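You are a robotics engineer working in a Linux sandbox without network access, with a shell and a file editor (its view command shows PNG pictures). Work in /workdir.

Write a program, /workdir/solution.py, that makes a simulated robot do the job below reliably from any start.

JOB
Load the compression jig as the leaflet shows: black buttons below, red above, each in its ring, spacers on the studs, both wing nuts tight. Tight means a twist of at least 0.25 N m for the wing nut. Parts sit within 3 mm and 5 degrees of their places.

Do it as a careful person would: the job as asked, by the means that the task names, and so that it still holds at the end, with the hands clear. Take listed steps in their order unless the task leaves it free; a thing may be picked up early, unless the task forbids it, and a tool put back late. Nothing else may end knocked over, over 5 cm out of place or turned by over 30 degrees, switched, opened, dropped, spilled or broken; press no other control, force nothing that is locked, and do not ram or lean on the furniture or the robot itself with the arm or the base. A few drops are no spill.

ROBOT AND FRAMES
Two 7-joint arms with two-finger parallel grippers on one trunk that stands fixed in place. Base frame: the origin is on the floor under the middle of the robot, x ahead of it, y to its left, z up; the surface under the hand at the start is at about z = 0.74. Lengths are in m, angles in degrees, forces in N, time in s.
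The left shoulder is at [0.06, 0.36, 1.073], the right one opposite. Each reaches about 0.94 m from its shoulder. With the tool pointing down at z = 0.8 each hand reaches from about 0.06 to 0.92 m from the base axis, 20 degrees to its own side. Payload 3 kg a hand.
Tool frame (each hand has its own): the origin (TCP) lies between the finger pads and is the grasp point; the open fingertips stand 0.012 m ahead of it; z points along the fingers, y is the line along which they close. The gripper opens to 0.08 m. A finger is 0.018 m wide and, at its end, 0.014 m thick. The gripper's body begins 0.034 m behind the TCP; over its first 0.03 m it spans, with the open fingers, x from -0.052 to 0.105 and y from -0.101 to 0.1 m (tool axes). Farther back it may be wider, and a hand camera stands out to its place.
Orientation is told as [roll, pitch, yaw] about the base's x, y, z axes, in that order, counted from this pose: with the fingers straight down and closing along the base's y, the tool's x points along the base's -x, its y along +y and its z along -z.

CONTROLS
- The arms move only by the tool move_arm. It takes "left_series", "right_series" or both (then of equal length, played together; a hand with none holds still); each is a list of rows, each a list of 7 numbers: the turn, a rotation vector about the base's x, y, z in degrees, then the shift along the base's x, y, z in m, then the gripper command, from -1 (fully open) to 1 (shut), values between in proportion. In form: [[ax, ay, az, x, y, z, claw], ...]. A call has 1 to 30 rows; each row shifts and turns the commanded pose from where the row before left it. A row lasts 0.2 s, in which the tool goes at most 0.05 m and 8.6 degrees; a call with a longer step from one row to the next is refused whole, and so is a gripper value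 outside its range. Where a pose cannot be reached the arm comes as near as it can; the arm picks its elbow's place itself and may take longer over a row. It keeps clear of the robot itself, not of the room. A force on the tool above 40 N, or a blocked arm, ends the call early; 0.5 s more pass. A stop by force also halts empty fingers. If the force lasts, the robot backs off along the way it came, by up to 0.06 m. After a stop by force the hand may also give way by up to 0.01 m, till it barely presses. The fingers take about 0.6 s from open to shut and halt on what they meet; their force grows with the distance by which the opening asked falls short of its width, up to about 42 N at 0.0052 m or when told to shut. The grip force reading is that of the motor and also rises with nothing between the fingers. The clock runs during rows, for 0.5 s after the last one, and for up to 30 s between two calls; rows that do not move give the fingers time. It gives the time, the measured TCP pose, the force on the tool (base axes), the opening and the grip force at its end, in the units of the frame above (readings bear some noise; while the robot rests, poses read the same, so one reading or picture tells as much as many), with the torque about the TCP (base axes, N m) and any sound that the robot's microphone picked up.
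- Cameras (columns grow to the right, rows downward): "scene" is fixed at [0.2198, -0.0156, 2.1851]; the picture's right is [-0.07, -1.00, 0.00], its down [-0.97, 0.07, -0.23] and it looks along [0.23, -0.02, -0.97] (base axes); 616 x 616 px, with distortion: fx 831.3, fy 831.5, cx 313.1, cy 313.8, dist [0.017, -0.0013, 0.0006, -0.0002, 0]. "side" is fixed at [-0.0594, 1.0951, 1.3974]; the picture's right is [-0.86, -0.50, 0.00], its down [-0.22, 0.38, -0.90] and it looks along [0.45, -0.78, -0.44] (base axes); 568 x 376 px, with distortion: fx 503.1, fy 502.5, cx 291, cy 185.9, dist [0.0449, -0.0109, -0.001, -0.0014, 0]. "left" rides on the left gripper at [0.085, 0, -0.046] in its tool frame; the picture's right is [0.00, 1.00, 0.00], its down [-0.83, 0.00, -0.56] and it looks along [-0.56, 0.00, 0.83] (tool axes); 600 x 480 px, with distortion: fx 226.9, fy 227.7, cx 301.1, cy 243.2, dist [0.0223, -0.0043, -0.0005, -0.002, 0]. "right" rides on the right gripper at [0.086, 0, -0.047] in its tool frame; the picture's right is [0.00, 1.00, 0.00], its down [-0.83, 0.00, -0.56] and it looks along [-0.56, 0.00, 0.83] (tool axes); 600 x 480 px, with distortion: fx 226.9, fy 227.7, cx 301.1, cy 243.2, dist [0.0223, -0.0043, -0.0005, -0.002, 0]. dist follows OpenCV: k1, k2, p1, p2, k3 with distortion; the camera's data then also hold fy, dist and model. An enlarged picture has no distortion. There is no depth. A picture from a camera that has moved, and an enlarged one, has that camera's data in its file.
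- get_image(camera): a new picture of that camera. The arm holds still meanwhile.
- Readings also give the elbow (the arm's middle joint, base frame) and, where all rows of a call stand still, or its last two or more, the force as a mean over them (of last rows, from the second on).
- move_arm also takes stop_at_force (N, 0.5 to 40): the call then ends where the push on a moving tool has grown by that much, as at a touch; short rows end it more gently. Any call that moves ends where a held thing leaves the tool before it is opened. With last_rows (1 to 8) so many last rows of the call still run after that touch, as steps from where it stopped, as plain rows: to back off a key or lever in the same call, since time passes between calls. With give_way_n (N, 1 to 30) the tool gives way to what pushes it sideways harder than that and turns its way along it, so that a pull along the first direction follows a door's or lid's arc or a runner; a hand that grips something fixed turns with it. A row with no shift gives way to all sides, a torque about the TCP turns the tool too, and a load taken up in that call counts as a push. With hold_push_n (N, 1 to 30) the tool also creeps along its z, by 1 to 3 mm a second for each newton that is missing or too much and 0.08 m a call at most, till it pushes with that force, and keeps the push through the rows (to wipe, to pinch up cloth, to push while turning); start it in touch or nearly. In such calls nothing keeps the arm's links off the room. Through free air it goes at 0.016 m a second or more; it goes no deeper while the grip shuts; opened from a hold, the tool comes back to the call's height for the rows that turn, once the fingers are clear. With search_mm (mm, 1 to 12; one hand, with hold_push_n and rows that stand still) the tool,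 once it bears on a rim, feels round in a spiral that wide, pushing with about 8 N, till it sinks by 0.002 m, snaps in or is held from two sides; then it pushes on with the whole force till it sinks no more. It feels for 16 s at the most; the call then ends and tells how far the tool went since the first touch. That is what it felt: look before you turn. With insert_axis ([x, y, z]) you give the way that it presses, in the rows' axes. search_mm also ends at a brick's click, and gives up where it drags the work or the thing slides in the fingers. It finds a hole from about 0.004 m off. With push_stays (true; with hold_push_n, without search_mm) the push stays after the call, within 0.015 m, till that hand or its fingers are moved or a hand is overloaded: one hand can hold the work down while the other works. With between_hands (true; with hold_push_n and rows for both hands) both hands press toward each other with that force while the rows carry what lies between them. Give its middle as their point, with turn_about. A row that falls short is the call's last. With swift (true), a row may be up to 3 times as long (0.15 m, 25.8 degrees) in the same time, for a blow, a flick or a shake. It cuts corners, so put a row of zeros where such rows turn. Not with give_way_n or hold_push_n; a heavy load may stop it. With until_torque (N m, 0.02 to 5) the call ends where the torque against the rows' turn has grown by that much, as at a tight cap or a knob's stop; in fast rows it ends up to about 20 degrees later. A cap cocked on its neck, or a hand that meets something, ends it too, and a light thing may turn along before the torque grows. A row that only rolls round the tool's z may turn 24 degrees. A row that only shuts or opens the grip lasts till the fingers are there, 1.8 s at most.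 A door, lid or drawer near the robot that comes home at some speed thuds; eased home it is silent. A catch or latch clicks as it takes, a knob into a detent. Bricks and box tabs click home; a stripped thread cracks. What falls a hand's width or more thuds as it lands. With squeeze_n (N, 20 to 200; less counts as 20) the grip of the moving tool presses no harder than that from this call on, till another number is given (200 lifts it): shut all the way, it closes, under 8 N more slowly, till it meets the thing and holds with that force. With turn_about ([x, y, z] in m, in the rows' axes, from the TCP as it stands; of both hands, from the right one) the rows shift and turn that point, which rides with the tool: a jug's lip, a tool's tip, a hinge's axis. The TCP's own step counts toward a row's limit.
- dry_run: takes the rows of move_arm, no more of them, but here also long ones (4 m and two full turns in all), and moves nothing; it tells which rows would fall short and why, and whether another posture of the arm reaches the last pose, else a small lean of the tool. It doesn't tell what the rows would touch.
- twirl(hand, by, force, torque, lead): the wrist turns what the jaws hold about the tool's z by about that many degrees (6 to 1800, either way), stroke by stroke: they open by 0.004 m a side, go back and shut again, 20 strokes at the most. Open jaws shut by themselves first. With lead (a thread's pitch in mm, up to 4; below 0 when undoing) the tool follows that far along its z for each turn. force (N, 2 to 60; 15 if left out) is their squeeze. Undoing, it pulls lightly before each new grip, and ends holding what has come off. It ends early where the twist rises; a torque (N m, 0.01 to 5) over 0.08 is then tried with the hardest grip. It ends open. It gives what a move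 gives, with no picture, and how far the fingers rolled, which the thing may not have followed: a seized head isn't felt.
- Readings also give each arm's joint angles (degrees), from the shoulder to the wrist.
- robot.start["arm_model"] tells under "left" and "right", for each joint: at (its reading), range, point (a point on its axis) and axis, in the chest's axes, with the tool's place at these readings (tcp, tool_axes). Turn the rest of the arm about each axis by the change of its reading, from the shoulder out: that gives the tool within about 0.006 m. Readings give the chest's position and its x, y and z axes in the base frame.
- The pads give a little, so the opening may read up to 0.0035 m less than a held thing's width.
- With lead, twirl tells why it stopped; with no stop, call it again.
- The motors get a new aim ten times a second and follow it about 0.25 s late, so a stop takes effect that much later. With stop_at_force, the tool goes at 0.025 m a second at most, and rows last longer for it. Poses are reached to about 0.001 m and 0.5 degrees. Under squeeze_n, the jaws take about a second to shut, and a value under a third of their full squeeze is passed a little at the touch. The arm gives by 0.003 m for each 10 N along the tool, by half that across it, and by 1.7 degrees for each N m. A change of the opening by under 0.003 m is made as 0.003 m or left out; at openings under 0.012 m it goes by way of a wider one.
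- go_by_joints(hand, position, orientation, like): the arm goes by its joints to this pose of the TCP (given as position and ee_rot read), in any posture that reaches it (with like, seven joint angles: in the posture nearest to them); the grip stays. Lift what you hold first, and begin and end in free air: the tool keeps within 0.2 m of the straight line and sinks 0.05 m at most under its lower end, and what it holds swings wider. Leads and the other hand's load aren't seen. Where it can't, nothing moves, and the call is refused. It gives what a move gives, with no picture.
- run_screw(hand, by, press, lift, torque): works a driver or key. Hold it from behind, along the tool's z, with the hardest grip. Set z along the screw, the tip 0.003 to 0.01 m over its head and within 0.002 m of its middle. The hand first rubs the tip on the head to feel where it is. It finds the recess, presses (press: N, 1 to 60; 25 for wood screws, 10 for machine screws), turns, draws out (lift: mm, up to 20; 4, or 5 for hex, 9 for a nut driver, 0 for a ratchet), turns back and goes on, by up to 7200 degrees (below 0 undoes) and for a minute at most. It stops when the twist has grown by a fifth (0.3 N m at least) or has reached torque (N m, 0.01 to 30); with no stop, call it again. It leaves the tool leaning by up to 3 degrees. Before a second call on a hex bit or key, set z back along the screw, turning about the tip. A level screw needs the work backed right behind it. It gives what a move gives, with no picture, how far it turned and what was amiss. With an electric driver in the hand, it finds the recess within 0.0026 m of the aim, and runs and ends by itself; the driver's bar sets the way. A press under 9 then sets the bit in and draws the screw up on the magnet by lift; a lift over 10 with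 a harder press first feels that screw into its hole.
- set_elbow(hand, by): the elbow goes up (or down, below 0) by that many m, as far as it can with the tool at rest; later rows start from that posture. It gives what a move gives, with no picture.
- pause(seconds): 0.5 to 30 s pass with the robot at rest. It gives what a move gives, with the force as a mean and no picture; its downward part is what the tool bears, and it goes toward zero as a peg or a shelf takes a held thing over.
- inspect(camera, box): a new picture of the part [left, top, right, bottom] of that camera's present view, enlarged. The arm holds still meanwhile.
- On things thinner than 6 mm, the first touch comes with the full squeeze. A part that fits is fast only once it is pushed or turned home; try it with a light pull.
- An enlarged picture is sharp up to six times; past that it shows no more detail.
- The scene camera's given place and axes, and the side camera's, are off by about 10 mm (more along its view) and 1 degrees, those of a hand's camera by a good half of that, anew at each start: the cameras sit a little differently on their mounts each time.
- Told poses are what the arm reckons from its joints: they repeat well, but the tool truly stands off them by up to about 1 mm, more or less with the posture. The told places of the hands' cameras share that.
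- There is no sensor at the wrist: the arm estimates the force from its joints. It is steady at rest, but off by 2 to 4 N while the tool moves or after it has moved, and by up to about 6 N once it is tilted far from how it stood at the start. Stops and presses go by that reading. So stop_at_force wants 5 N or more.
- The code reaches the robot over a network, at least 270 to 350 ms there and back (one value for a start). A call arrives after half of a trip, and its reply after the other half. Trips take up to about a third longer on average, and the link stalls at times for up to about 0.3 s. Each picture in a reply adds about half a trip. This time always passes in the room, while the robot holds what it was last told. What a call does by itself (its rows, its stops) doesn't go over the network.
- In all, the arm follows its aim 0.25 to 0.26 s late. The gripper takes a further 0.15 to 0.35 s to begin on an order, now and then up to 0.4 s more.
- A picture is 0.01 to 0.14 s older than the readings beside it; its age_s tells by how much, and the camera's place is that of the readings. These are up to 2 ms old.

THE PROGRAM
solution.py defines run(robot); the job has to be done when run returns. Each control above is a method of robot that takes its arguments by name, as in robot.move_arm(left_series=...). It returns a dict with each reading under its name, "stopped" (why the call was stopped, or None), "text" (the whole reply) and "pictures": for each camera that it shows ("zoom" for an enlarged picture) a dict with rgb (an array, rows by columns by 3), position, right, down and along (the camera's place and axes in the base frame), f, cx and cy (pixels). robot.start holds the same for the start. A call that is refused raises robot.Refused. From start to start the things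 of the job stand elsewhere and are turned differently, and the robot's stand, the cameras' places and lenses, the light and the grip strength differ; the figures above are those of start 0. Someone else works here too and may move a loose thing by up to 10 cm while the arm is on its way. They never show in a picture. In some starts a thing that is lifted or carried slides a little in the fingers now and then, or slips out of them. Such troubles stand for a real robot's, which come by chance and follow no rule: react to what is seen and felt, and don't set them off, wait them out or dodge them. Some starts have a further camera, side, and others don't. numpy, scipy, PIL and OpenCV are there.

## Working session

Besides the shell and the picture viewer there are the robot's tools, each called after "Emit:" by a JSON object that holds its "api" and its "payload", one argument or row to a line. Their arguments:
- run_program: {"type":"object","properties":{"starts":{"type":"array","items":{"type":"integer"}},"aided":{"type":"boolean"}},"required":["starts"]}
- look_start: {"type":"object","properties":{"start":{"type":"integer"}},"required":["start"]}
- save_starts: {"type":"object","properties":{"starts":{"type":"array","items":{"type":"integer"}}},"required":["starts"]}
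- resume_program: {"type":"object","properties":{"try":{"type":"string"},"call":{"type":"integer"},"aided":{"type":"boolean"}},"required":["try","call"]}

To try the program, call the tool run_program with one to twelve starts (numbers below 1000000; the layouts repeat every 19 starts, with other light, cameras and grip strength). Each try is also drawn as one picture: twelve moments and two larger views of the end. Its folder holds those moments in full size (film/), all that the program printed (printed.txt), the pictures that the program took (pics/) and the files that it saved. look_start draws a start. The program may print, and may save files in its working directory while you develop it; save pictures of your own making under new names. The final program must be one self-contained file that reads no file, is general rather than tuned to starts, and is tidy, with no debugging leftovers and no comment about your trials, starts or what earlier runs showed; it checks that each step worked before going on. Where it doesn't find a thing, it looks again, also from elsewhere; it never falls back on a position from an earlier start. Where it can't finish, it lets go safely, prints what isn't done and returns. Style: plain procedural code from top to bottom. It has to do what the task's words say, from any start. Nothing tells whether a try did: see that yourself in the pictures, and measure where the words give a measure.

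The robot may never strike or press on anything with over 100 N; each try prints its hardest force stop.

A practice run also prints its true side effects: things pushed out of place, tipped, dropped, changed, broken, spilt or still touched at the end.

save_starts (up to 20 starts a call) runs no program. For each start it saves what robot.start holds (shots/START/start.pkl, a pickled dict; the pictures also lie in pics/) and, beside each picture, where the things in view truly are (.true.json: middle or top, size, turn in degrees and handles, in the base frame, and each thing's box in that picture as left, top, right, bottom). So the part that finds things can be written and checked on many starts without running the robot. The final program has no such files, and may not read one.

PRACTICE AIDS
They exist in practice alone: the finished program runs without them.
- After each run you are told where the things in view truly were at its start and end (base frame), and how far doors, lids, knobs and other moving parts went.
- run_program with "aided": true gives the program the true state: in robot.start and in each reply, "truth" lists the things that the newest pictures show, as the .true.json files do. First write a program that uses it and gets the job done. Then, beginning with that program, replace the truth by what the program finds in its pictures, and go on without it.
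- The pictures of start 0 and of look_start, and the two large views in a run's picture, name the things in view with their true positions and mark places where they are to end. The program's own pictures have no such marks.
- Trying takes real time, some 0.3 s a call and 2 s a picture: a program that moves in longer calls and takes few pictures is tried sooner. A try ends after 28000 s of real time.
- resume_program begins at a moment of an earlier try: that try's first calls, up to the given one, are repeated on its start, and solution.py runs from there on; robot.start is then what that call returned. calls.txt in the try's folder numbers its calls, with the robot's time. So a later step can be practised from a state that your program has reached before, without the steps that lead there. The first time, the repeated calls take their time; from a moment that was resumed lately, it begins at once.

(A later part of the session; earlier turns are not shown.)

```bash
cd /workdir && cat src/f_look.py
```

```text
# ---------------------------------------------------------------- finding things

LEVEL = [0.005, 0.005, 0.0002, 0.1, 0.1, 4]
FREE = [0.005, 0.005, 0.005, 8, 8, 8]
SURE = 0.55


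def stacked(s):
    """The jig and the parts on it, as kinds and poses."""
    return [("jig", s.jig)] + [(seat.kind, chained(s.jig, seat.filled)) for seat in s.seats if seat.filled]


def stack_shape(s):
    """The jig with the parts on it, as one shape. The nuts, which turn, are not part of it."""
    parts = [placed_shape(SHAPES[seat.kind], seat.filled) for seat in s.seats if seat.filled and seat.kind != "nut"]
    stack = joined(placed_shape(SHAPES["jig"], upright(0, 0, 0)), *parts)
    stack.rods = SHAPES["jig"].rods
    return stack


def solids_of(things):
    return [solid for kind, pose in things for solid in placed_solids(SHAPES[kind].solids, pose)]


def others(s, thing=None):
    return stacked(s) + [(other.kind, other.pose) for other in s.loose if other is not thing]


def covers(kind, pose, place, margin):
    """Whether a thing's outline, widened by the margin, takes in a place."""
    local = (np.r_[place[:2], pose[0][2]] - pose[0]) @ pose[1]
    return bool((np.abs(local[:2]) < np.abs(SHAPES[kind].skin[:, :2]).max(0) + margin).all())


def middle_of(thing):
    return spot(thing.pose, SHAPES[thing.kind].skin.mean(0))


def lies_on_jig(s, thing):
    return any(covers("jig", s.jig, point, -0.002) for point in spot(thing.pose, SHAPES[thing.kind].skin[::5]))


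def turned_about(pose, angles):
    return [(pose[0], turn([0, 0, angle]) @ pose[1]) for angle in angles]


def views_of_bench(s, shift):
    views = []
    for hand in HANDS:
        make_way(s, hand)
        for x, y in ((0.47, 0.26), (0.68, 0.34), (0.66, 0.06)):
            travel(s, hand, within_reach(s, hand, [x + shift[0], (y + shift[1]) * SIDE[hand], 1.08, 0, 14, 0]))
            views.append(snap(s, hand))
    return views


def ringed_things(views):
    """The best sightings of the empty jig and of the middle plate."""
    best = {}
    for view in views:
        for place, yaw, score in ring_rows(view)[:3]:
            fits = {kind: fit([view], SHAPES[kind], [upright(*place, BENCH + z, yaw) for z in levels], [], FREE, 0.012, 0.003)
                    for kind, levels in (("jig", [0]), ("middle", [0, REST_TOP]))}
            kind = max(fits, key=lambda name: fits[name][1])
            if fits[kind][1] + score > best.get(kind, (None, 0.75))[1]:
                best[kind] = upright(*place, BENCH + REST_TOP * (kind == "middle"), yaw), fits[kind][1] + score
    return {kind: pose for kind, (pose, _) in best.items()}


def calibrate(s, hand, kind, pose):
    """Finds how the camera sits on the hand from four views of a row of rings; tells whether they agreed."""
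    make_way(s, hand)
    sideways, sightings = towards(heading(pose[0] - s.shoulder[hand]) + 90), []
    for swing, offset in ((-120, 0.03), (-40, -0.03), (40, 0.03), (120, -0.03)):
        place = np.r_[pose[0][:2], BENCH + 0.135] + offset * sideways
        travel(s, hand, within_reach(s, hand, np.r_[place, 0, 0, easy_yaw(s, hand, place) + swing]))
        view = snap(s, hand, spot(pose, SHAPES[kind].skin), 0.03)
        guesses = [nudged(pose, [0, 0, z, 0, 0, yaw]) for z in (0, -0.01, 0.01) for yaw in (0, -4, 4)]
        seen, quality = fit([view], SHAPES[kind], guesses, [], [0.01, 0.01, 0.01, 2, 2, 3], 0.032, 0.002)
        points, normals, painted, pixels, miss, trust = edge_misses(view, SHAPES[kind], seen, [], 2)
        if quality < 0.4 or trust[painted].sum() < 60:
            return False
        sightings.append((view, points[painted], normals[painted], (pixels + normals * miss[:, None])[painted], trust[painted]))
    slack = np.r_[[0.006] * 3, [0.6] * 3, 0.03, 0.03, 0.0001, 0.001, 0.001, 5, ([0.0003] * 3 + [0.1] * 3) * len(sightings)]

    def misses(scaled):
        mount, target, *wobbles = (scaled * slack).reshape(-1, 6)
        off = [((project(view, spot(nudged(pose, target), points), nudged(nudged(view.told, mount), wobble)) - pixels) * normals).sum(1) * trust
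               for (view, points, normals, pixels, trust), wobble in zip(sightings, wobbles)]
        return np.concatenate([scaled, 2 * np.concatenate(off)])

    solved = least_squares(misses, np.zeros(len(slack)), loss="soft_l1")
    if np.abs(solved.x[12:]).max() > 3 or solved.fun.std() > 0.7:
        return False
    s.mount_error[hand] = solved.x[:6] * slack[:6]
    return True


def get_bearings(s):
    """Finds the jig, calibrates both hands' cameras and lists the parts."""
    waiting = list(HANDS[::-1])
    for shift in s.rng.uniform(-0.05, 0.05, (4, 2)) * np.arange(4).clip(0, 1)[:, None]:
        views = views_of_bench(s, shift)
        ringed = ringed_things(views)
        if "jig" not in ringed:
            continue
        s.jig = ringed["jig"]
        for hand in list(waiting):
            kind = min(ringed, key=lambda name: abs(apart(ringed[name][0], s.shoulder[hand]) - 0.55) + 0.05 * (name != "jig"))
            if calibrate(s, hand, kind, ringed[kind]):
                waiting.remove(hand)
        if not waiting:
            for view in views:
                view.camera = nudged(view.told, s.mount_error[view.hand])
            return take_stock(s, views)
    raise RuntimeError("the jig was not found, or the cameras could not be calibrated on it")


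def place_jig(s, views, span=0.006, held=()):
    """Fits the jig near where it last was; tells whether it is there. Its load helps where the view is hidden or far."""
    wide = span > 0.03
    guesses = turned_about(s.jig, range(-45, 46, 5) if wide else (0, -3, 3))
    shape, screens = (stack_shape(s), held) if held or span > 0.02 else (SHAPES["jig"], stacked(s)[1:])
    pose, quality = fit(views, shape, guesses, solids_of(screens), LEVEL, span, 0.004 if wide else 0.0015 + span / 20)
    if quality < 0.4:
        return False
    s.jig = upright(*pose[0][:2], BENCH, heading(pose[1][:, 0]))
    return True


def nearest_views(views, place):
    """The two views that show a place best."""
    showing = [view for view in views if in_picture(view, project(view, place), 40)
               and unhidden(place[None], view.camera[0], view.screens)[0]]
    return sorted(showing or views, key=lambda view: apart(view.camera[0], place))[:2]


def strays(s, views, kind):
    """Sightings of a small part on the jig, away from the filled seats of its kind."""
    local, found = (GRID - s.jig[0][:2]) @ s.jig[1][:2, :2], []
    deck = max([seat.place[2] + HEIGHT[seat.kind] for seat in s.seats if seat.filled and seat.kind in PLATES], default=BASE_TOP)
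    for z in {deck} if kind == "nut" else {deck, BASE_TOP}:
        maps, _ = merged_maps(views, BENCH + z + 0.007)
        free = (np.abs(local) < ([0.08, 0.021] if kind == "nut" else [0.1, 0.045])).all(2)
        for seat in s.seats:
            if seat.filled and seat.kind == kind:
                free &= np.linalg.norm(local - seat.place[:2], axis=2) > WIDTH[kind] / 2 + (0.015 if kind == "nut" else 0.005)
        share = averaged(free * (1 - maps["top"] if kind == "nut" else maps[kind]), disc(WIDTH[kind] / 2 - 0.001))
        found += [(upright(*place, BENCH + z), score) for place, score in peaks(share, 0.45, WIDTH[kind])]
    return found


def sightings(s, views, maps, kind):
    """Poses where the views may show a loose part of a kind, with their scores."""
    if kind in PLATES:
        guesses = blue_bars(maps) if kind == "top" else [row[:2] for view in views for row in ring_rows(view)[:2]]
        found = [fit(nearest_views(views, np.r_[place, BENCH]), SHAPES[kind], [upright(*place, BENCH + z, yaw) for z in (REST_TOP, 0)],
                     [], LEVEL, 0.018, 0.003) for place, yaw in guesses]
    else:
        found = [(upright(*place, BENCH), score) for place, score in peaks(blob_scores(maps, kind), 0.25, WIDTH[kind] * 0.9)]
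    blocking = [other for other in others(s) if other[0] == "jig" or kind == "nut"]
    found = [(pose, score) for pose, score in found if not any(covers(*other, pose[0], 0.012 if kind == "nut" else 0.003) for other in blocking)]
    if kind in s.dropped and kind not in PLATES:
        found += strays(s, nearest_views(views, s.jig[0]), kind)
    return found


def take_stock(s, views):
    """Lists the loose parts, the clutter and the bare places that the views show."""
    if not place_jig(s, nearest_views(views, s.jig[0]), 0.024):
        place_jig(s, nearest_views(views, s.jig[0]), 0.12)
    maps, shown = merged_maps(views, BENCH + 0.008)
    top = bench_top(maps)
    s.clutter = clutter_points(maps, shown, top)
    s.bare = cv2.distanceTransform((top & (maps["bench"] > 0.6)).astype(np.uint8), cv2.DIST_L2, 5) * CELL
    s.loose = []
    for kind in (*PLATES, *BUTTONS, "spacer", "nut"):
        wanted = sum(seat.kind == kind and not seat.filled for seat in s.seats)
        found = sightings(s, views, maps, kind) if wanted else []
        doubt = [0.35 * (not top[cell(pose[0])]) + 0.3 * sum(k == kind and apart(p, pose[0]) < 0.012 for k, p in s.blanks) for pose, _ in found]
        for rank in np.argsort([less - score for less, (_, score) in zip(doubt, found)]):
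            pose, score = found[rank]
            listed = any(other.kind == kind and covers(kind, other.pose, pose[0], 0.012 if kind == "nut" else 0.003) for other in s.loose)
            if wanted and score - doubt[rank] > 0.15 and not listed:
                s.loose.append(SimpleNamespace(kind=kind, pose=pose, tries=0))
                wanted -= 1


def survey(s):
    take_stock(s, views_of_bench(s, s.rng.uniform(-0.04, 0.04, 2)))


def lookout(s, hand, place, yaw, z=TRAVEL_Z):
    """A stance from which the camera sees a place; beyond reach, one that faces it."""
    stance = np.r_[place[:2], z, 0, 0, yaw]
    if spare_reach(s, hand, stance) < -0.03:
        stance[5] = heading(place - s.shoulder[hand]) + wrap(yaw - heading(place - s.shoulder[hand])) / 3
    stance = within_reach(s, hand, stance)
    stance[5] = easy_yaw(s, hand, stance) + np.clip(wrist_turn(s, hand, stance), -138, 138)
    return stance


def resting_poses(kind, place, yaw, levels):
    """The ways a part may lie at a place, on any of the levels."""
    if kind in PLATES:
        turns = [turn([0, 0, yaw + a]) @ turn([r, t, 0]) for a in (0, -6, 6) for r, t in ((0, 0), (15, 0), (-15, 0), (0, 8), (0, -8))]
    elif kind == "nut":
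        turns = [turn([0, 0, a]) @ turn([r, 0, 0]) for r in (0, 70, 110, 180) for a in range(0, 360 if r % 180 else 180, 15)]
    else:
        turns = [np.eye(3)] + [turn([0, 0, a]) @ turn([r, 0, 0]) for r in (30, 60, 90) for a in range(0, 360 if r < 90 else 180, 30)]
    skin = SHAPES[kind].skin
    return [(np.r_[place[:2] - (axes @ skin.mean(0))[:2], z - (skin @ axes[2]).min()], axes) for axes in turns for z in levels]


def examine(s, hand, thing):
    """Fits a part's pose from where the hand is and, unless it plainly stands upright, from a second side too."""
    kind, place = thing.kind, middle_of(thing)
    screens = solids_of([other for other in others(s, thing) if apart(other[1][0], place) < 0.15])
    views = [snap(s, hand, spot(thing.pose, SHAPES[kind].skin), 0.03)]
    if lean(thing.pose) < 3:
        angles = range(0, 180, 12) if kind == "nut" else (0, -4, 4) if kind in PLATES else [0]
        level = upright(*thing.pose[0], heading(thing.pose[1][:, 0]))
        pose, quality = fit(views, SHAPES[kind], turned_about(level, angles), screens, LEVEL, 0.015)
        if quality > 0.65 and colour_agrees(views[0], kind, pose, screens):
            thing.pose = pose
            return True
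    here = s.stance[hand]
    travel(s, hand, lookout(s, hand, place, here[5] - 100 * np.sign(wrist_turn(s, hand, here))))
    views.append(snap(s, hand, spot(thing.pose, SHAPES[kind].skin), 0.03))
    near = obstacles(s, thing, place, 0.1 if kind in PLATES else 0.035)
    levels = np.arange(BENCH, min(near[:, 2].max(initial=BENCH), BENCH + STUD_TOP) + 0.004, 0.007)
    guesses = resting_poses(kind, place, heading(thing.pose[1][:, 0]), levels)
    pose, quality = fit(views, SHAPES[kind], guesses, screens, FREE, 0.02, 0.002)
    if quality < SURE or not any(colour_agrees(view, kind, pose, screens) for view in views):
        return False
    thing.pose = pose
    return True


def check_stack(s):
    """Looks at the jig from above; a part of the open level that is not in its place counts as loose again."""
    hand = s.hand
    for swings in ([0], [50, -50], [50, -50]):
        make_way(s, hand)
        across, views = heading(s.jig[1][:, 1]), []
        yaw = min((across, across + 180), key=lambda angle: abs(wrap(angle - easy_yaw(s, hand, s.jig[0]))))
        for swing in swings:
            travel(s, hand, lookout(s, hand, s.jig[0], yaw + swing, TRAVEL_Z + 0.025))
            views.append(snap(s, hand, spot(s.jig, SHAPES["jig"].skin)))
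        if place_jig(s, views):
            misses = [seat for seat in open_level(s) if not check_seat(s, views, seat)]
            if not misses or len(views) > 1:
                for seat in misses:
                    s.loose.insert(0, SimpleNamespace(kind=seat.kind, pose=chained(s.jig, seat.filled), tries=0))
                    s.dropped.add(seat.kind)
                    seat.filled = None
                s.checked = True
                return
        elif len(views) > 1:
            survey(s)
    raise RuntimeError("the jig is not seen any more")


def open_level(s):
    """The filled seats that no plate covers."""
    filled = [seat for seat in s.seats if seat.filled]
    floor = max([seat.place[2] for seat in filled if seat.kind in PLATES], default=0)
    return [seat for seat in filled if seat.place[2] >= floor and seat.kind != "nut"]


def check_seat(s, views, seat):
    """Measures where a placed part sits and tells whether that is close enough. Its height shows only in two views."""
    screens = solids_of([("jig", s.jig)] + [(other.kind, chained(s.jig, other.filled)) for other in s.seats if other.filled and other is not seat])
    rises, slack = ([0], [0.003, 0.003, 0.0003, 0.3, 0.3, 2]) if len(views) == 1 else ((0, 0.003, 0.006), [0.003, 0.003, 0.002, 2, 2, 2])
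    pose, quality = fit(views, SHAPES[seat.kind], [chained(s.jig, upright(*(seat.place + rise * UP))) for rise in rises], screens, slack)
    if quality < SURE + 0.1 * (len(views) == 1) or not colour_agrees(views[0], seat.kind, pose, screens):
        return False
    seat.filled = chained(inverse(s.jig), pose)
    return sits_well(seat, seat.filled)


def sits_well(seat, pose):
    """Whether a part with this pose on the jig is in its place; a nut may still stand high on its stud."""
    off, limit = pose[0] - seat.place, 0.0016 if seat.kind in BUTTONS else 0.0025
    askew = seat.kind in PLATES and max(abs(wrap(heading(pose[1][:, 0]), 180)), lean(pose)) > 2
    return np.hypot(*off[:2]) < limit and abs(off[2]) < (0.012 if seat.kind == "nut" else 0.0018) and lean(pose) < 5 and not askew
```

```bash
cd /workdir && cat src/g_handle.py
```

```text
# ---------------------------------------------------------------- picking and placing
# A grip has the hand, the stance that takes the part, the part's pose in the tool's frame and its width.

def obstacles(s, thing, place, radius):
    """Points on everything near a place but the thing itself."""
    points = np.vstack([s.clutter] + [spot(pose, SHAPES[kind].skin) for kind, pose in others(s, thing)])
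    return points[np.hypot(*(points[:, :2] - place[:2]).T) < radius]


def clearance(stance, opening, points):
    """The least distance from the hand to the points, and from its body to the bench."""
    position, axes = tool_pose(stance)
    boxes = hand_boxes(opening)
    middles, halves = boxes.mean(1), (boxes[:, 1] - boxes[:, 0]) / 2
    over_bench = (position[2] + middles @ axes[2] - halves @ np.abs(axes[2]))[:5].min() - BENCH
    gaps = np.maximum(np.abs(((points - position) @ axes)[:, None] - middles) - halves, 0)
    return min(np.sqrt((gaps ** 2).sum(2).min(initial=1)), over_bench)


def finger_drop(axes):
    """How far the fingers' lowest corner lies under the tool's origin."""
    return 0.012 * abs(axes[2, 2]) + 0.009 * abs(axes[2, 0])


def crowding(gap):
    return 3 * ramp(gap, 0.012, 0.002) + ramp(gap, 0.03, 0.012) * 0.3


def grips(kind, pose):
    """The ways to take a part between the pads, each with a cost. Off-centre grips serve in tight places."""
    bottom = spot(pose, SHAPES[kind].skin)[:, 2].min()
    angles = (0, 180) if kind in PLATES else (0, 180, 20, -20, 160, 200, 90, 270) if kind == "nut" else range(0, 360, 15)
    rolls, shifts = ((0, 4, -4, 8, -8), (0, 0.015, -0.015)) if kind in PLATES else ([0], (0, 0.0045, -0.0045))
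    for angle, tilt, roll, shift in product(angles, (0, 10, -10, 20, -20, 30, 40, 48), rolls, shifts):
        by_wings = kind == "nut" and angle % 180 == 90
        line = pose[1] @ towards(angle + 90)
        slope = np.degrees(np.arcsin(line[2]))
        if abs(slope) > 25:
            continue
        axes = turn([0, 0, heading(line) - 90]) @ turn([slope, 0, 0]) @ turn([0, tilt, 0]) @ FINGERS_DOWN
        middle = spot(pose, UP * (0.015 if by_wings else 0.006 if kind == "nut" else HEIGHT[kind] / 2))
        width = 0.042 if by_wings else WIDTH[kind]
        floor = max(bottom - 0.003, BENCH + 0.002) if kind in PLATES else bottom + 0.002
        rise = max(floor + finger_drop(axes) + abs(line[2]) * (width / 2 + 0.02) - middle[2], 0)
        aside = towards(heading(line) + 90)
        upward = np.cross(line, aside)
        stance = stance_for((middle + upward * rise / upward[2] + shift * aside, axes)) + [0, 0, 0, roll, 0, 0]
        frame = pose if kind == "nut" else nudged(pose, [0, 0, 0, 0, 0, angle])
        cost = abs(tilt) / 20 + abs(roll) / 2 + abs(slope) / 5 + 3 * by_wings + 2 * (shift != 0) + 0.3 * (kind == "nut" and angle % 90 > 0)
        yield SimpleNamespace(stance=stance, hold=chained(inverse(tool_pose(stance)), frame), width=width, by_wings=by_wings, cost=cost)


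def stance_at_seat(s, hand, seat, grip, thing):
    """The best stance that puts a held part on its seat, or None."""
    goal, best = chained(s.jig, upright(*seat.place)), (np.inf, None)
    if grip.by_wings:
        return None
    points = obstacles(s, thing, goal[0], 0.14)
    for pose in turned_about(goal, (0, 180) if seat.kind in PLATES else range(0, 360, 15)):
        stance = stance_for(chained(pose, inverse(grip.hold)))
        floor = STUD_TOP - 0.0305 if seat.kind == "spacer" else seat.place[2] + finger_drop(tool_pose(stance)[1]) + 0.0015
        stance[2] = stance[2] if seat.kind in PLATES else max(stance[2], BENCH + floor)
        if np.abs(stance[3:5]).max() > (6 if seat.kind == "nut" else 22):
            return None
        if reachable(s, hand, stance) and reachable(s, hand, at_height(stance, TRAVEL_Z)):
            gap, wrist = clearance(stance, grip.width + 0.009, points), wrist_turn(s, hand, stance)
            along = abs(wrap(stance[5] - heading(s.jig[1][:, 0]), 180))
            cost = crowding(gap) + (abs(wrist - 100) / 30 if seat.kind == "nut" else abs(wrist) / 200 + along / 200)
            if gap > 0.001 and cost < best[0]:
                best = cost, stance
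    return best[1]


def best_grip(s, thing, seat, hands):
    """The cheapest grip that is free of obstacles; one that reaches the seat too comes first."""
    points, options = obstacles(s, thing, thing.pose[0], 0.2), []
    for grip in grips(thing.kind, thing.pose):
        for hand in hands:
            if reachable(s, hand, grip.stance) and reachable(s, hand, grip.stance + np.r_[0.03 * UP, 0, 0, 0]):
                cost = (grip.cost + abs(wrist_turn(s, hand, grip.stance)) / 200 + abs(apart(grip.stance, s.shoulder[hand]) - 0.5)
                        + 0.2 * (hand != s.hand) + s.rng.uniform(0, 0.5) * max(thing.tries - 2, 0))
                options.append((cost, SimpleNamespace(**vars(grip), hand=hand)))
    best, reaches = (np.inf, None), {}
    for cost, grip in sorted(options, key=lambda option: option[0]):
        if cost >= best[0]:
            break
        gap = clearance(grip.stance, grip.width + 0.012, points)
        if gap > 0.001:
            key = grip.hand, grip.by_wings, round(grip.hold[1][0, 2], 1), round(grip.hold[1][1, 2], 1)
            if key not in reaches:
                reaches[key] = stance_at_seat(s, grip.hand, seat, grip, thing) is not None
            cost += crowding(gap) + (0 if reaches[key] else 6 + least_lean(thing.kind, grip)[0] / 4)
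            if cost < best[0]:
                best = cost, grip
    return best[1]


def least_lean(kind, grip):
    """How nearly upright a held part can be put down, and the tilt of the tool for that."""
    options = []
    for tilt in range(-20, 49, 2):
        angle = lean(chained(tool_pose(np.r_[0, 0, 0, 0, tilt, 0]), grip.hold))
        options.append((angle if kind in ("nut", *PLATES) else min(angle, 180 - angle), tilt))
    return min(options)


def stance_at_bare_place(s, grip, thing, seat):
    """A stance that puts a held part down on the bare bench, where a hand that reaches its seat can take it."""
    hand, here = grip.hand, s.stance[grip.hand]
    tilt, goal = least_lean(thing.kind, grip)[1], spot(s.jig, seat.place)
    takers = [other for other in HANDS if spare_reach(s, other, np.r_[goal[:2], BENCH + 0.04, 0, 0, 0]) > 0.003] or HANDS
    size = np.abs(SHAPES[thing.kind].skin).max()
    options = []
    for place in GRID[::10, ::10][s.bare[::10, ::10] > size * 0.6 + 0.015]:
        if any(0.36 < apart(place, s.shoulder[other]) < 0.76 for other in takers):
            options.append((apart(place, here) + 0.3 * apart(place, goal) - 3 * min(s.bare[cell(place)], size + 0.05), place))
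    for _, place in sorted(options, key=lambda option: option[0]):
        points = obstacles(s, thing, place, 0.2)
        for swing in sorted(range(-120, 121, 20), key=lambda angle: abs(angle - wrist_turn(s, hand, here))):
            stance = np.r_[place, 0, 0, tilt, easy_yaw(s, hand, np.r_[place, 0]) + swing]
            skin = spot(chained(tool_pose(stance), grip.hold), SHAPES[thing.kind].skin)
            stance[2] = BENCH + max(-skin[:, 2].min(), finger_drop(tool_pose(stance)[1]) + 0.001)
            room = np.linalg.norm(points[:, None, :2] - skin[::6, :2], axis=2).min(initial=1)
            if (room > 0.025 and min(s.bare[cell(point)] for point in skin[::6]) > 0.015 and reachable(s, hand, stance)
                    and clearance(stance, grip.width + 0.02, points) > 0.008):
                return stance
    raise RuntimeError("there is no room to put a part down")


def holds(s, grip):
    return abs(s.now[grip.hand + "_width"] + 0.0012 - grip.width) < 0.0035


def let_go(s, hand, opening):
    set_jaws(s, hand, opening)
    move(s, hand, [within_reach(s, hand, at_height(s.stance[hand], s.stance[hand][2] + 0.04))], step=0.03)
    s.grip = None


def approach(s, thing, seat):
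    """Looks at a part closely with the hand that is to take it; gives the grip, or None."""
    thing.tries += 1
    if thing.tries > 12:
        raise RuntimeError(f"a part ({thing.kind}) cannot be taken")
    grip = best_grip(s, thing, seat, HANDS)
    hand = s.hand = grip.hand if grip else min(HANDS, key=lambda name: abs(apart(thing.pose[0], s.shoulder[name]) - 0.5))
    make_way(s, hand)
    s.opening[hand] = 0.08
    travel(s, hand, lookout(s, hand, thing.pose[0], grip.stance[5] if grip else easy_yaw(s, hand, thing.pose[0])))
    if not examine(s, hand, thing):
        s.blanks.append((thing.kind, thing.pose[0]))
        survey(s)
        return None
    for empty in s.seats:
        if empty.kind == thing.kind and not empty.filled and sits_well(empty, chained(inverse(s.jig), thing.pose)):
            count_as_seated(s, thing, empty)
            return None
    grip = best_grip(s, thing, seat, HANDS)
    s.hand = grip.hand if grip else hand
    return grip if s.hand == hand else None


def count_as_seated(s, thing, seat):
    s.loose = [other for other in s.loose if other is not thing]
    seat.filled = upright(*seat.place[:2], seat.place[2] + 0.006 * (seat.kind == "nut"))


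def pick_up(s, grip):
    """Goes down on a part and grips it; tells whether the jaws have it."""
    hand = grip.hand
    s.opening[hand] = grip.width + 0.012
    if not travel(s, hand, at_height(grip.stance, grip.stance[2] + 0.025)) and not move(s, hand, [grip.stance], stop_at_force=10):
        set_jaws(s, hand, 0.0)
        if holds(s, grip):
            s.grip = grip
            return True
    let_go(s, hand, grip.width + 0.014)
    return False


def follow_slide(s, thing, grip):
    """Looks at the held part and corrects the hold for how it has slid; tells whether it was seen well.
    A small part counts as tipped only where that explains the picture much better."""
    tool, plate = tool_pose(s.stance[grip.hand]), thing.kind in PLATES
    pose, found = chained(tool, grip.hold), []
    view = snap(s, grip.hand, spot(pose, SHAPES[thing.kind].skin))
    for tilts, give in (([0], 3 if plate else 0.2), ([-18, -12, -6, 6, 12, 18], 3)):
        guesses = [nudged(pose, [0, 0, z, 0, tilt, 0]) for z in np.arange(-0.008, 0.003, 0.001) for tilt in tilts]
        slack = [0.004, 0.001, 0.003, 6, give, 1] if plate else [0.0001, 0.001, 0.003, 0.2, give, 3]
        found.append(fit([view], SHAPES[thing.kind], guesses, [], slack, 0.004 * plate, 0.001))
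    seen, quality = found[int(found[1][1] > found[0][1] + 0.2)]
    if quality > 0.4:
        grip.hold = chained(inverse(tool), seen)
    return quality > 0.4


def put_down(s, thing, seat, grip):
    """Puts a held part on a bare place, from where it can be taken anew; tells whether it got there."""
    stance = stance_at_bare_place(s, grip, thing, seat)
    if travel(s, grip.hand, at_height(stance, stance[2] + 0.012)) or not holds(s, grip):
        return False
    move(s, grip.hand, [stance], stop_at_force=8)
    pose = chained(tool_pose(s.stance[grip.hand]), grip.hold)
    thing.pose = upright(*spot(pose, UP * HEIGHT[thing.kind] / 2)[:2], BENCH, heading(pose[1][:, 0]))
    let_go(s, grip.hand, grip.width + 0.02)
    return True


def carry_to_seat(s, thing, seat, grip):
    """Brings a held part to its seat and looks at both; gives the stance that seats it, or None."""
    hand = grip.hand
    stance = stance_at_seat(s, hand, seat, grip, thing)
    if stance is None:
        return None
    over = at_height(stance, TRAVEL_Z)
    if thing.kind in PLATES:
        over[:3] += 0.075 * s.jig[1][:, 1] * np.sign((s.shoulder[hand] - s.jig[0]) @ s.jig[1][:, 1])
    if travel(s, hand, within_reach(s, hand, over)) or not holds(s, grip) or not follow_slide(s, thing, grip):
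        return None
    held = [(thing.kind, chained(tool_pose(s.stance[hand]), grip.hold))]
    if not place_jig(s, [snap(s, hand, spot(s.jig, SHAPES["jig"].skin))], held=held):
        s.checked = False
        return None
    return stance_at_seat(s, hand, seat, grip, thing)


def feel_for_stud(s, hand, kind, radius):
    """Lets a hole that bears on a stud's shoulder find the stud. The robot's search pushes on till it is
    stopped, which with a spacer would be by the palm, so a spacer is only rubbed round once."""
    if kind == "spacer":
        low = at_height(s.stance[hand], s.stance[hand][2] - 0.0015)
        move(s, hand, [low + np.r_[radius * towards(angle), 0, 0, 0] for angle in range(0, 361, 45)] + [low])
    else:
        play(s, hand, [np.zeros(6)] * 2, hold_push_n=6, search_mm=3)


def centre_button(s, seat, hand):
    """Looks at a held button that bears on its seat and shifts it to the middle of its ring."""
    place = chained(s.jig, upright(*seat.place))
    view = snap(s, hand, spot(place, SHAPES[seat.kind].skin), 0.025)
    button, quality = fit([view], SHAPES[seat.kind], [place], solids_of(stacked(s)), LEVEL, 0.004, 0.0005)
    jig, jig_quality = fit([view], stack_shape(s), [s.jig], solids_of([(seat.kind, button)]), [0.002, 0.002, 0.0002, 0.1, 0.1, 0.5], 0.002, 0.0005)
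    shift, here = np.r_[(spot(jig, seat.place) - button[0])[:2], 0, 0, 0, 0], s.stance[hand]
    if min(quality, jig_quality) > 0.5 and np.linalg.norm(shift) > 0.0005:
        raised = at_height(here, here[2] + 0.004)
        move(s, hand, [raised, raised + shift, at_height(here + shift, here[2] + 0.0005)], step=0.004)


def lower_onto_seat(s, seat, grip, stance):
    """Lowers a held part gently, feeling for the studs if it has holes; tells whether it got down."""
    hand, depth = grip.hand, stance[2] - spot(tool_pose(stance), grip.hold[0])[2]
    above = at_height(stance, stance[2] + 0.015 if seat.kind in BUTTONS else BENCH + STUD_TOP + depth + 0.005)
    if travel(s, hand, above) or not holds(s, grip):
        return False
    lowest = stance[2] + {"nut": 0.0095, "spacer": 0.008, "middle": 0.0025, "top": 0.0025}.get(seat.kind, 0.004)
    for radius in (0, 0.0013, 0.0023):
        if radius:
            feel_for_stud(s, hand, seat.kind, radius)
            stance = np.r_[s.stance[hand][:2], stance[2:]]
        if holds(s, grip):
            move(s, hand, [at_height(stance, stance[2] - (0.0012 if seat.kind in BUTTONS else 0.0005))], stop_at_force=8)
        if s.stance[hand][2] < lowest or seat.kind in BUTTONS or not holds(s, grip):
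            break
    return holds(s, grip) and s.stance[hand][2] < lowest


def seat_part(s, thing, seat, grip):
    """Puts a held part on its seat; tells whether it got there."""
    for _ in range(3):
        stance = carry_to_seat(s, thing, seat, grip) if holds(s, grip) else None
        if stance is None:
            return False
        if lower_onto_seat(s, seat, grip, stance):
            if seat.kind in BUTTONS:
                centre_button(s, seat, grip.hand)
            elif seat.kind == "nut":
                start_nut(s, grip)
            count_as_seated(s, thing, seat)
            let_go(s, grip.hand, grip.width + 0.009)
            s.checked = False
            return True
    return False


def bring(s, thing, seat):
    """Takes a part to its seat. One that cannot go there at once, or that lies astray on the jig, goes to a bare place."""
    grip = approach(s, thing, seat)
    if grip is None or not pick_up(s, grip):
        return
    if not lies_on_jig(s, thing) and seat_part(s, thing, seat, grip):
        return
    if not holds(s, grip) or not put_down(s, thing, seat, grip):
        s.dropped.add(thing.kind)
        s.checked = False
        let_go(s, grip.hand, grip.width + 0.009)
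        survey(s)
```

```bash
cd /workdir && cat src/h_nuts.py src/i_run.py; cat dev/show.sh; cat dev/debug.py; cat dev/env.py
```

```text
# ---------------------------------------------------------------- wing nuts
# The jaws take a nut by the flats of its hub, which stand LEAD ahead of the wings. The torque reading
# runs up to 0.3 N m over the true twist while the wrist turns, so TIGHT stands for 0.5 N m or more.

PITCH, LEAD, TIGHT = 0.00125, 22.5, 0.8
ON_STUD = [0.0002, 0.0002, 0.003, 0.4, 0.4, 6]


def spin(s, hand, axis, by, pace):
    """Turns the tool clockwise about an upright axis, sinking with the thread; tells whether the twist stopped it."""
    count = int(np.ceil(by / pace))
    offset = (s.stance[hand][:3] - axis) * [1, 1, 0]
    path = np.round([turn([0, 0, -angle]) @ offset - offset - UP * PITCH * angle / 360 for angle in np.linspace(0, by, count + 1)], 4)
    return "torque" in (play(s, hand, [np.r_[0, 0, -by / count, shift] for shift in np.diff(path, axis=0)], until_torque=TIGHT) or "")


def start_nut(s, grip):
    here = s.stance[grip.hand]
    spin(s, grip.hand, spot(tool_pose(here), grip.hold[0]), np.clip(wrist_turn(s, grip.hand, here) + 135, 10, 220), 7.5)


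def over_nut(s, hand, seat):
    """The stance that has a nut's hub between the jaws, with room for the wrist to turn."""
    place = spot(s.jig, np.r_[seat.place[:2], max(seat.filled[0][2], seat.place[2] + 0.001) + 0.0145])
    yaw, easy = heading(s.jig[1] @ seat.filled[1][:, 0]) - LEAD, easy_yaw(s, hand, place)
    return np.r_[place, 0, 0, easy + wrap(yaw - easy - 45, 180) + 45]


def nut_hand(s, seat):
    """Chooses the hand for a nut, keeping to the present one where it reaches, and makes way for it."""
    s.hand = max(HANDS, key=lambda hand: min(spare_reach(s, hand, over_nut(s, hand, seat)), 0.002) + 0.001 * (hand == s.hand))
    make_way(s, s.hand)
    return s.hand


def nut_guesses(jig, seat, rises, turns):
    z, yaw = seat.filled[0][2], heading(seat.filled[1][:, 0])
    return [chained(jig, upright(*seat.place[:2], z + rise, yaw + angle)) for rise, angle in product(rises, turns)]


def see_nut(s, seat):
    """Looks at the jig and at the nut on a stud; tells whether both were seen."""
    for attempt in range(3):
        if attempt == 2:
            survey(s)
        hand = nut_hand(s, seat)
        stance = over_nut(s, hand, seat)
        s.opening[hand] = 0.032
        travel(s, hand, lookout(s, hand, stance[:3], stance[5] - 90 * (attempt == 1), BENCH + 0.125))
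        view = snap(s, hand, spot(s.jig, SHAPES["jig"].skin))
        if not place_jig(s, [view]):
            continue
        screens = solids_of([part for part in stacked(s) if part[0] in ("jig", "top")])
        pose, quality = fit([view], SHAPES["nut"], nut_guesses(s.jig, seat, (0, -0.002, 0.002), range(0, 180, 10)), screens, ON_STUD, 0, 0.001)
        if quality > 0.45:
            seat.filled = chained(inverse(s.jig), pose)
            return True
    return False


def stroke(s, seat, by, pace):
    """Turns a nut that has just been seen. Gives how far it went and whether it is tight: the twist
    has stopped the wrist, and the hub has prised the jaws a little apart."""
    hand, stance = s.hand, over_nut(s, s.hand, seat)
    turned, tight = 0, False
    if not move(s, hand, [at_height(stance, BENCH + 0.105)]) and not move(s, hand, [stance], stop_at_force=10):
        width, wrist = set_jaws(s, hand, 0.0), wrist_turn(s, hand, stance)
        tight = spin(s, hand, stance[:3], min(by, wrist + 140), pace) and s.now[hand + "_width"] > width + 0.0002
        turned = wrist - wrist_turn(s, hand, s.stance[hand])
    let_go(s, hand, 0.032)
    seat.filled = nudged(seat.filled, [0, 0, -PITCH * turned / 360, 0, 0, -turned])
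    return turned, tight


def run_nut_down(s, seat):
    """Spins a nut down till it nearly meets the top plate. One that is not on its stud counts as dropped."""
    for _ in range(24):
        if not see_nut(s, seat):
            seat.filled = None
            s.dropped.add("nut")
            return survey(s)
        if seat.filled[0][2] < seat.place[2] + 0.0016:
            seat.run_down = s.checked = True
            return None
        stroke(s, seat, 180, 20)
    raise RuntimeError("a wing nut does not run down its stud")


def side_stances(s):
    """Hands and stances, with the jaws shut, from which a camera sees the stack's long side from low down."""
    points = obstacles(s, None, s.jig[0], 0.3)
    for hand, side in product(sorted(HANDS, key=lambda name: name != s.hand), (90, -90)):
        yaw = heading(s.jig[1][:, 0]) + side
        stance = np.r_[s.jig[0] - 0.05 * towards(yaw) + 0.08 * UP, 0, -30, yaw]
        if reachable(s, hand, stance) and reachable(s, hand, at_height(stance, TRAVEL_Z)) and clearance(stance, 0.0, points) > 0.01:
            yield hand, stance


def gauge_nuts(s, nuts):
    """The gaps between the nuts and the top plate, from the side where they show best, or else as seen from above."""
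    for hand, stance in side_stances(s):
        make_way(s, hand)
        s.opening[hand] = 0.0
        travel(s, hand, stance)
        view = snap(s, hand, spot(s.jig, SHAPES["jig"].skin), 0.01)
        jig, quality = fit([view], SHAPES["jig"], turned_about(s.jig, (0, -3, 3)), solids_of(stacked(s)[1:]), [0.003, 0.003, 0.001, 0.3, 0.3, 2])
        found = [fit([view], SHAPES["top"], [chained(jig, upright(0, 0, nuts[0].place[2] - HEIGHT["top"]))], [], [0.001, 0.001, 0.0005, 0.2, 0.2, 1], 0, 0.001)]
        for seat in nuts:
            view = snap(s, hand, spot(chained(jig, seat.filled), SHAPES["nut"].skin), 0.006, 0.00012)
            guesses = nut_guesses(jig, seat, np.arange(-0.002, 0.003, 0.0005), range(-15, 16, 5))
            found.append(fit([view], SHAPES["nut"], guesses, [], [0.0007, 0.0007, 0.003, 0.4, 0.4, 6], 0.001, 0.0005))
        if min(quality, *[score for _, score in found]) > SURE:
            return [chained(inverse(found[0][0]), pose)[0][2] - HEIGHT["top"] for pose, _ in found[1:]]
    return [seat.filled[0][2] - seat.place[2] for seat in nuts]


def tighten(s):
    """Brings both nuts down to the plate, then tightens them by turns and in short strokes, so that the plate stays level."""
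    nuts = [seat for seat in s.seats if seat.kind == "nut"]
    to_go, tight = [360 * gap / PITCH for gap in gauge_nuts(s, nuts)], [False, False]
    for _ in range(40):
        k = tight.index(False) if any(tight) else int(np.argmax(to_go))
        expected = heading(nuts[k].filled[1][:, 0])
        if not see_nut(s, nuts[k]):
            raise RuntimeError("a wing nut is not seen on its stud")
        to_go[k] += wrap(heading(nuts[k].filled[1][:, 0]) - expected, 180)
        by = np.clip(to_go[k] - min(to_go[1 - k] - 35, 0), 70, 180)
        turned, tight[k] = stroke(s, nuts[k], by, 20 if to_go[k] > by else 10)
        to_go[k] -= turned
        if all(tight):
            return
    raise RuntimeError("the wing nuts did not come tight")




# ---------------------------------------------------------------- the job

def leaflet_seats():
    """The parts' places on the jig, in the leaflet's order."""
    seats, z = [], BASE_TOP
    for button, plate in zip(BUTTONS, PLATES):
        seats += [("spacer", x, z) for x in STUDS] + [(button, x, z) for x in RINGS] + [(plate, 0.0, z + HEIGHT[button])]
        z += HEIGHT[button] + HEIGHT[plate]
    seats += [("nut", x, z) for x in STUDS]
    return [SimpleNamespace(kind=kind, place=np.array([x, 0.0, z]), filled=None, run_down=False) for kind, x, z in seats]


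def set_up(robot):
    start = robot.start
    s = SimpleNamespace(robot=robot, now=start, seats=leaflet_seats(), loose=[], blanks=[], dropped=set(), checked=True, jig=None, grip=None,
                        hand=HANDS[0], stance={}, opening={}, shoulder={}, told_mount={}, mount_error={}, lens={}, rng=np.random.default_rng(0))
    for hand in HANDS:
        picture = start["pictures"][hand]
        s.stance[hand], s.opening[hand], s.mount_error[hand] = reading(s, hand), 0.08, np.zeros(6)
        s.shoulder[hand] = np.array(start["chest position"]) + start["arm_model"][hand]["point"][0]
        s.told_mount[hand] = chained(inverse(tool_pose(s.stance[hand])), told_camera(picture))
        s.lens[hand] = as_view(s, hand, picture)
    return s


def load_jig(s):
    """Fills the seats in their order. After each part or mishap the jig is cleared of strays and the stack is checked."""
    for _ in range(12 * len(s.seats)):
        empty = [seat for seat in s.seats if not seat.filled]
        astray = [thing for thing in s.loose if lies_on_jig(s, thing)]
        high = [seat for seat in s.seats if seat.kind == "nut" and seat.filled and not seat.run_down]
        if astray:
            thing = max(astray, key=lambda part: (-(part.tries // 3), middle_of(part)[2]))
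            bring(s, thing, next(seat for seat in empty if seat.kind == thing.kind))
        elif high:
            run_nut_down(s, high[0])
        elif not s.checked:
            check_stack(s)
        elif not empty:
            return
        elif any(thing.kind == empty[0].kind for thing in s.loose):
            parts = [thing for thing in s.loose if thing.kind == empty[0].kind]
            bring(s, min(parts, key=lambda part: apart(part.pose[0], spot(s.jig, empty[0].place)) + part.tries // 4), empty[0])
        else:
            survey(s)
    raise RuntimeError("too many attempts failed")


def give_up(s, trouble):
    """Says what is left undone, puts a held part back where it was taken from and lets go."""
    missing = [seat.kind for seat in s.seats if not seat.filled]
    print(f"Not done: {trouble}. Parts not in place: {', '.join(missing) or 'none'}. The wing nuts are not tight.")
    if s.grip:
        travel(s, s.hand, at_height(s.grip.stance, s.grip.stance[2] + 0.012))
        move(s, s.hand, [s.grip.stance], stop_at_force=8)
    let_go(s, s.hand, min(s.now[s.hand + "_width"] + 0.012, 0.08))


def run(robot):
    s = set_up(robot)
    try:
        get_bearings(s)
        load_jig(s)
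        tighten(s)
        print("The jig is loaded and both wing nuts are tight.")
    except Exception as trouble:
        give_up(s, trouble)
    for hand in HANDS:
        park(s, hand)
#!/bin/bash
# show.sh RUN FROM TO : compact log excerpt
sed -n "$2,$3p" /workdir/runs/$1/log.txt | grep -vE "colour_ag|best_grip|-> (examine|follow|pick_up)" | sed -E 's/ ((top|middle|spacer|black|red|nut)<[^>]*>|seat\([^)]*\))//g; s/STOP([0-9]+) the force on the tool changed by as much as w/STOP/; s/grip\((l|r)[a-z]* \[[^]]*\]/grip(\1/; s/-0\.0/0/g; s/ 0\.0/ 0/g; s/\|0\.0/|0/g; s/-> None off.*\|0\.[0-4]$//; s/^ +//' | cut -c1-${4:-150}


# ======== dev-only logging wrapper
import re, pickle, time, traceback, functools
_L = open('log.txt', 'w'); _V = []; stance_of = reading; _D = SimpleNamespace(depth=0, calls=0, truth=None, s=None)
def _f(x):
    if isinstance(x, tuple) and len(x) == 2 and isinstance(x[1], np.ndarray) and x[1].shape == (3, 3):
        e = Rotation.from_matrix(x[1]).as_euler('xyz', degrees=True)
        return '<%.1f %.1f %.1f|%.1f %.1f %.1f>' % (*(x[0] * 1e3), *e)
    if isinstance(x, np.ndarray) and x.shape == (6,): return '[%.1f %.1f %.1f|%.1f %.1f %.1f]' % (*(x[:3] * 1e3), *x[3:])
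    if isinstance(x, np.ndarray): return str(np.round(x, 4).tolist()) if x.size < 5 else '#'
    if isinstance(x, (float, np.floating)): return '%.3g' % x
    if isinstance(x, SimpleNamespace):
        d = vars(x)
        if 'robot' in d: return ''
        if 'rgb' in d: return 'v%d' % d.get('n', -1)
        if 'place' in d: return 'seat(%s %.0f %s)' % (x.kind, x.place[0] * 1e3, _f(x.filled))
        if 'hold' in d: return 'grip(%s %s hold %s)' % (x.hand, _f(x.stance), _f(x.hold))
        if 'pose' in d: return '%s%s' % (x.kind, _f(x.pose))
    if isinstance(x, (list, tuple)): return '(' + ' '.join(_f(y) for y in x) + ')' if len(x) < 5 else '(%s ..%d)' % (_f(x[0]), len(x))
    if isinstance(x, dict): return ' '.join('%s=%s' % (k, _f(v)) for k, v in x.items())
    return re.sub(r'stopped in row (\d+) \(\w+ hand\): ([^;]{0,45}).*', r'STOP\1 \2', str(x))
def _log(t): _L.write('  ' * _D.depth + t + '\n'); _L.flush()
def _wrap(name, pre):
    fn = globals()[name]
    def w(*a, **k):
        real = a
        if name == 'fit': a = (a[0], next((n for n, x in SHAPES.items() if x is a[1]), 'jig'), *a[2:])
        head = name + ' ' + ' '.join(_f(x) for x in (a[:2] if name in ('fit', 'colour_agrees') else a)) + ' ' + _f(k)
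        if pre: _log('%s @%d' % (head, _D.calls)); _D.depth += 1
        try: r = fn(*real, **k)
        finally: _D.depth -= pre
        s = _D.s; extra = ''
        if name in ('move', 'spin', 'set_jaws') or (name == 'play' and 'search_mm' in k):
            h = a[1]; extra = ' at %s w%.1f F%s M%s' % (_f(stance_of(s, h)), s.now[h + '_width'] * 1e3, s.now[h + '_ft_force'], s.now[h + '_moment'][2])
            if name == 'move':
                off = a[2][-1] - stance_of(s, h); head = 'move %s %s %s' % (h[0], _f(a[2][-1]), _f(k))
                extra = ' off %.1f %.1f %.1f|%.1f' % (*(off[:3] * 1e3), np.abs(wrap(off[3:])).max()) + (extra if r or k.get('stop_at_force') else '')
                drift = wrap(SIDE[h] * wrist_turn(s, h, stance_of(s, h)) - 45 - s.now[h + '_joint angles'][6])
                if abs(drift) > 30: extra += ' DRIFT %.0f %s' % (drift, s.now[h + '_joint angles'])
                if np.linalg.norm(off[:3]) > 0.006 and not r: extra += ' SHORT ' + s.now['text'][:300].replace('\n', ' ')
            if name == 'play': head = 'search'
        elif name == 'play': return r
        if name == 'fit' and _D.truth:
            c = spot(r[0], [0, 0, HEIGHT.get(a[1], 0.073) / 2]); nm = {'jig': 'com', 'black': 'rub', 'red': 'rub', 'nut': 'win'}.get(a[1], a[1][:3])
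            ts = [t for t in _D.truth if t['name'].startswith(nm)]
            if ts:
                t = min(ts, key=lambda t: np.linalg.norm(c - t['centre'])); extra = ' vs truth %s tilt %s yaw %s' % (np.round((c - t['centre']) * 1e3, 1), t.get('tilt'), t.get('yaw'))
        if name == 'take_stock': extra = ' jig %s loose %s' % (_f(s.jig), ' '.join('%s(%.0f %.0f)' % (t.kind, *(t.pose[0][:2] * 1e3)) for t in s.loose))
        if name == 'calibrate': extra = ' mount ' + _f(s.mount_error[a[1]])
        if name == 'follow_slide':
            extra = ' hold ' + _f(a[2].hold); tool = tool_pose(s.stance[a[2].hand]); ts = [t for t in _D.truth or [] if np.linalg.norm(t['centre'] - tool[0]) < 0.03]
            if ts: extra += ' TRUE %s tilt %s' % (np.round((ts[0]['centre'] - tool[0]) @ tool[1] * 1e3, 1), ts[0]['tilt'])
        if name == 'check_seat': extra = ' ' + _f(a[2])
        _log(('' if pre else head) + '-> ' + (name + ' ' if pre else '') + _f(r) + extra)
        return r
    globals()[name] = w
_order, _as_view, _set_up, _run = order, as_view, set_up, run
def order(s, name, **k):
    _D.calls += 1
    r = _order(s, name, **k)
    if r.get('truth') and name in ('get_image', 'inspect'): _D.truth = r['truth']
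    if r.get('stopped') and not re.search('changed by as much|torque grew|it sank', r['stopped']): _log('ODDSTOP @%d t%.0f %s %s' % (_D.calls, r['clock'], r['stopped'][:150], ' '.join(_f(reading(s, h)) for h in HANDS)))
    if r.get('sound') or 'thud' in r.get('text', '') or 'crack' in r.get('text', ''): _log('SOUND ' + str(r.get('sound') or r['text'][-200:]))
    return r
def as_view(s, hand, picture):
    v = _as_view(s, hand, picture); v.n = len(_V)
    _V.append(dict(picture, rgb=cv2.imencode('.jpg', picture['rgb'], [cv2.IMWRITE_JPEG_QUALITY, 97, cv2.IMWRITE_JPEG_SAMPLING_FACTOR, cv2.IMWRITE_JPEG_SAMPLING_FACTOR_444])[1], hand=hand, truth=_D.truth, mount=s.mount_error[hand], call=_D.calls,
                   jig=s.jig, filled=[x.filled for x in s.seats], loose=[(t.kind, t.pose) for t in s.loose], read={k: x for k, x in s.now.items() if k not in ('pictures', 'text', 'truth', 'arm_model')}))
    return v
def set_up(robot):
    _D.s = _set_up(robot); return _D.s
for _n in 'fit move spin play set_jaws take_stock best_grip strays stance_at_bare_place colour_agrees seen_hold'.split():
    if _n in globals(): _wrap(_n, 0)
for _n in 'calibrate survey examine check_stack check_seat approach seat_part gauge_nuts pick_up follow_slide put_down carry_to_seat lower_onto_seat bring see_nut stroke centre_button feel_for_stud measure run_nut_down tighten search_jig find_lost'.split():
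    if _n in globals(): _wrap(_n, 1)
_give_up = give_up
def give_up(s, trouble):
    _log(traceback.format_exc()); _give_up(s, trouble)
def _evaluate(robot):
    T = robot.get_image(camera='scene').get('truth') or []
    J = [t for t in T if t['name'] == 'compression jig']
    if not J: return
    jp = upright(*J[0]['centre'][:2], BENCH, J[0]['yaw']); out = []; worst = 0
    for seat in _D.s.seats:
        nm = {'black': 'rub', 'red': 'rub', 'nut': 'win'}.get(seat.kind, seat.kind[:3])
        q = min(((np.array(t['centre']) - jp[0]) @ jp[1] - seat.place - UP * HEIGHT[seat.kind] / 2 for t in T if t['name'].startswith(nm)), key=np.linalg.norm, default=UP) * 1e3
        if seat.kind in BUTTONS: out.append('%.1f' % np.hypot(*q[:2]))
        elif seat.kind == 'nut': out.append('n%.1f' % q[2])
        worst = max(worst, np.linalg.norm(q))
    _L.write('EVAL worst %.1f: %s\n' % (worst, ' '.join(out)))
def run(robot):
    t0 = time.time()
    try: _run(robot)
    except Exception:
        _log(traceback.format_exc()); print(traceback.format_exc()[-300:])
    if _D.truth: _evaluate(robot)
    _L.write('STACK ' + ' '.join(_f(x) for x in _D.s.seats) + '\n'); _log('END sim %.0f s, real %.0f s, %d calls' % (_D.s.now['clock'], time.time() - t0, _D.calls))
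    pickle.dump(_V, open('log.pkl', 'wb'))
import sys,glob; sys.path.insert(0,'/workdir/dev')
from lib import *
for f in sorted(glob.glob('/workdir/src/[a-y]_*.py')): exec(compile(open(f).read(),f,'exec'))
stance_of=reading
KIND={'compression jig':'jig','spacer ring':'spacer','rubber button':'black','middle plate':'middle','top plate':'top','wing nut':'nut'}
def state(start):
    st=pickle.load(open(f'/workdir/shots/{start%19}/start.pkl','rb'))
    s=SimpleNamespace(now=st,told_mount={},mount_error={h:np.zeros(6) for h in HANDS},shoulder={h:np.array([0.06,0.36*SIDE[h],1.073]) for h in HANDS})
    for h in HANDS:
        p,R=tool_pose(stance_of(s,h)); c=st['pictures'][h]; A=np.array([c['right'],c['down'],c['along']]).T; U,_,V=np.linalg.svd(A)
        s.told_mount[h]=((c['position']-p)@R,R.T@U@V)
    return s
def view_of(s,l):
    s.now=l['read']; return as_view(s,l['hand'],l)
def true_pose(t):
    return upright(t['centre'][0],t['centre'][1],t['foot_top_z'][0],t['yaw'])
def draw(view,kind,pose,screens=[],scale=2,crop=None,im=None):
    pts,n,pa=seen_edges(view,SHAPES[kind] if isinstance(kind,str) else kind,pose,screens); uv=project(view,spot(pose,pts))
    if im is None: im=cv2.resize(np.clip(view.rgb*170/np.percentile(view.rgb,80),0,255).astype('u1'),None,fx=scale,fy=scale,interpolation=cv2.INTER_CUBIC)
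    for q in uv: cv2.circle(im,tuple(int(x) for x in np.round((q+0.5)*scale-0.5)),1,(0,255,0),-1)
    if crop:
        c=((project(view,spot(pose,[0,0,0.008]))+0.5)*scale).astype(int); c=np.clip(c,crop,np.array(im.shape[1::-1])-crop)
        im=im[c[1]-crop:c[1]+crop,c[0]-crop:c[0]+crop]
    return im
def replay(run):
    """state + function giving view n of a debug log"""
    st=int(run.split('start')[-1])%19
    s=set_up(SimpleNamespace(start=pickle.load(open(f'/workdir/shots/{st}/start.pkl','rb'))))
    L=load(f'/workdir/runs/{run}/log.pkl')
    for l in L[:2]:
        s.now=l['read']; s.told_mount[l['hand']]=chained(inverse(tool_pose(stance_of(s,l['hand']))),told_camera(l)); s.lens[l['hand']]=as_view(s,l['hand'],l)
    last={l['hand']:l['mount'] for l in L}
    def view(n,final=True):
        l=L[n]; s.now=l['read']; s.stance={h:reading(s,h) for h in HANDS}; s.mount_error[l['hand']]=last[l['hand']] if final else l['mount']; s.jig=l['jig']
        for x,f in zip(s.seats,l['filled']): x.filled=f
        s.loose=[SimpleNamespace(kind=k,pose=p,tries=0) for k,p in l['loose']]
        return as_view(s,l['hand'],l)
    return s,L,view
def P(t):
    a=[float(x) for x in t.replace('|',' ').strip('<>').split()]
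    return np.array(a[:3])/1e3,Rotation.from_euler('xyz',a[3:],degrees=True).as_matrix()
def draw_hand(v,s,im,scale):
    tool=tool_pose(stance_of(s,v.hand))
    for lo,hi in hand_boxes(s.now[v.hand+'_width'])[5:]:
        C=np.array(list(product(*zip(lo,hi)))); uv=project(v,spot(tool,C))*scale
        for i in range(8):
            for j in range(i):
                if (C[i]!=C[j]).sum()==1: cv2.line(im,tuple(uv[i].astype(int).tolist()),tuple(uv[j].astype(int).tolist()),(255,0,255),1)
    return im
```

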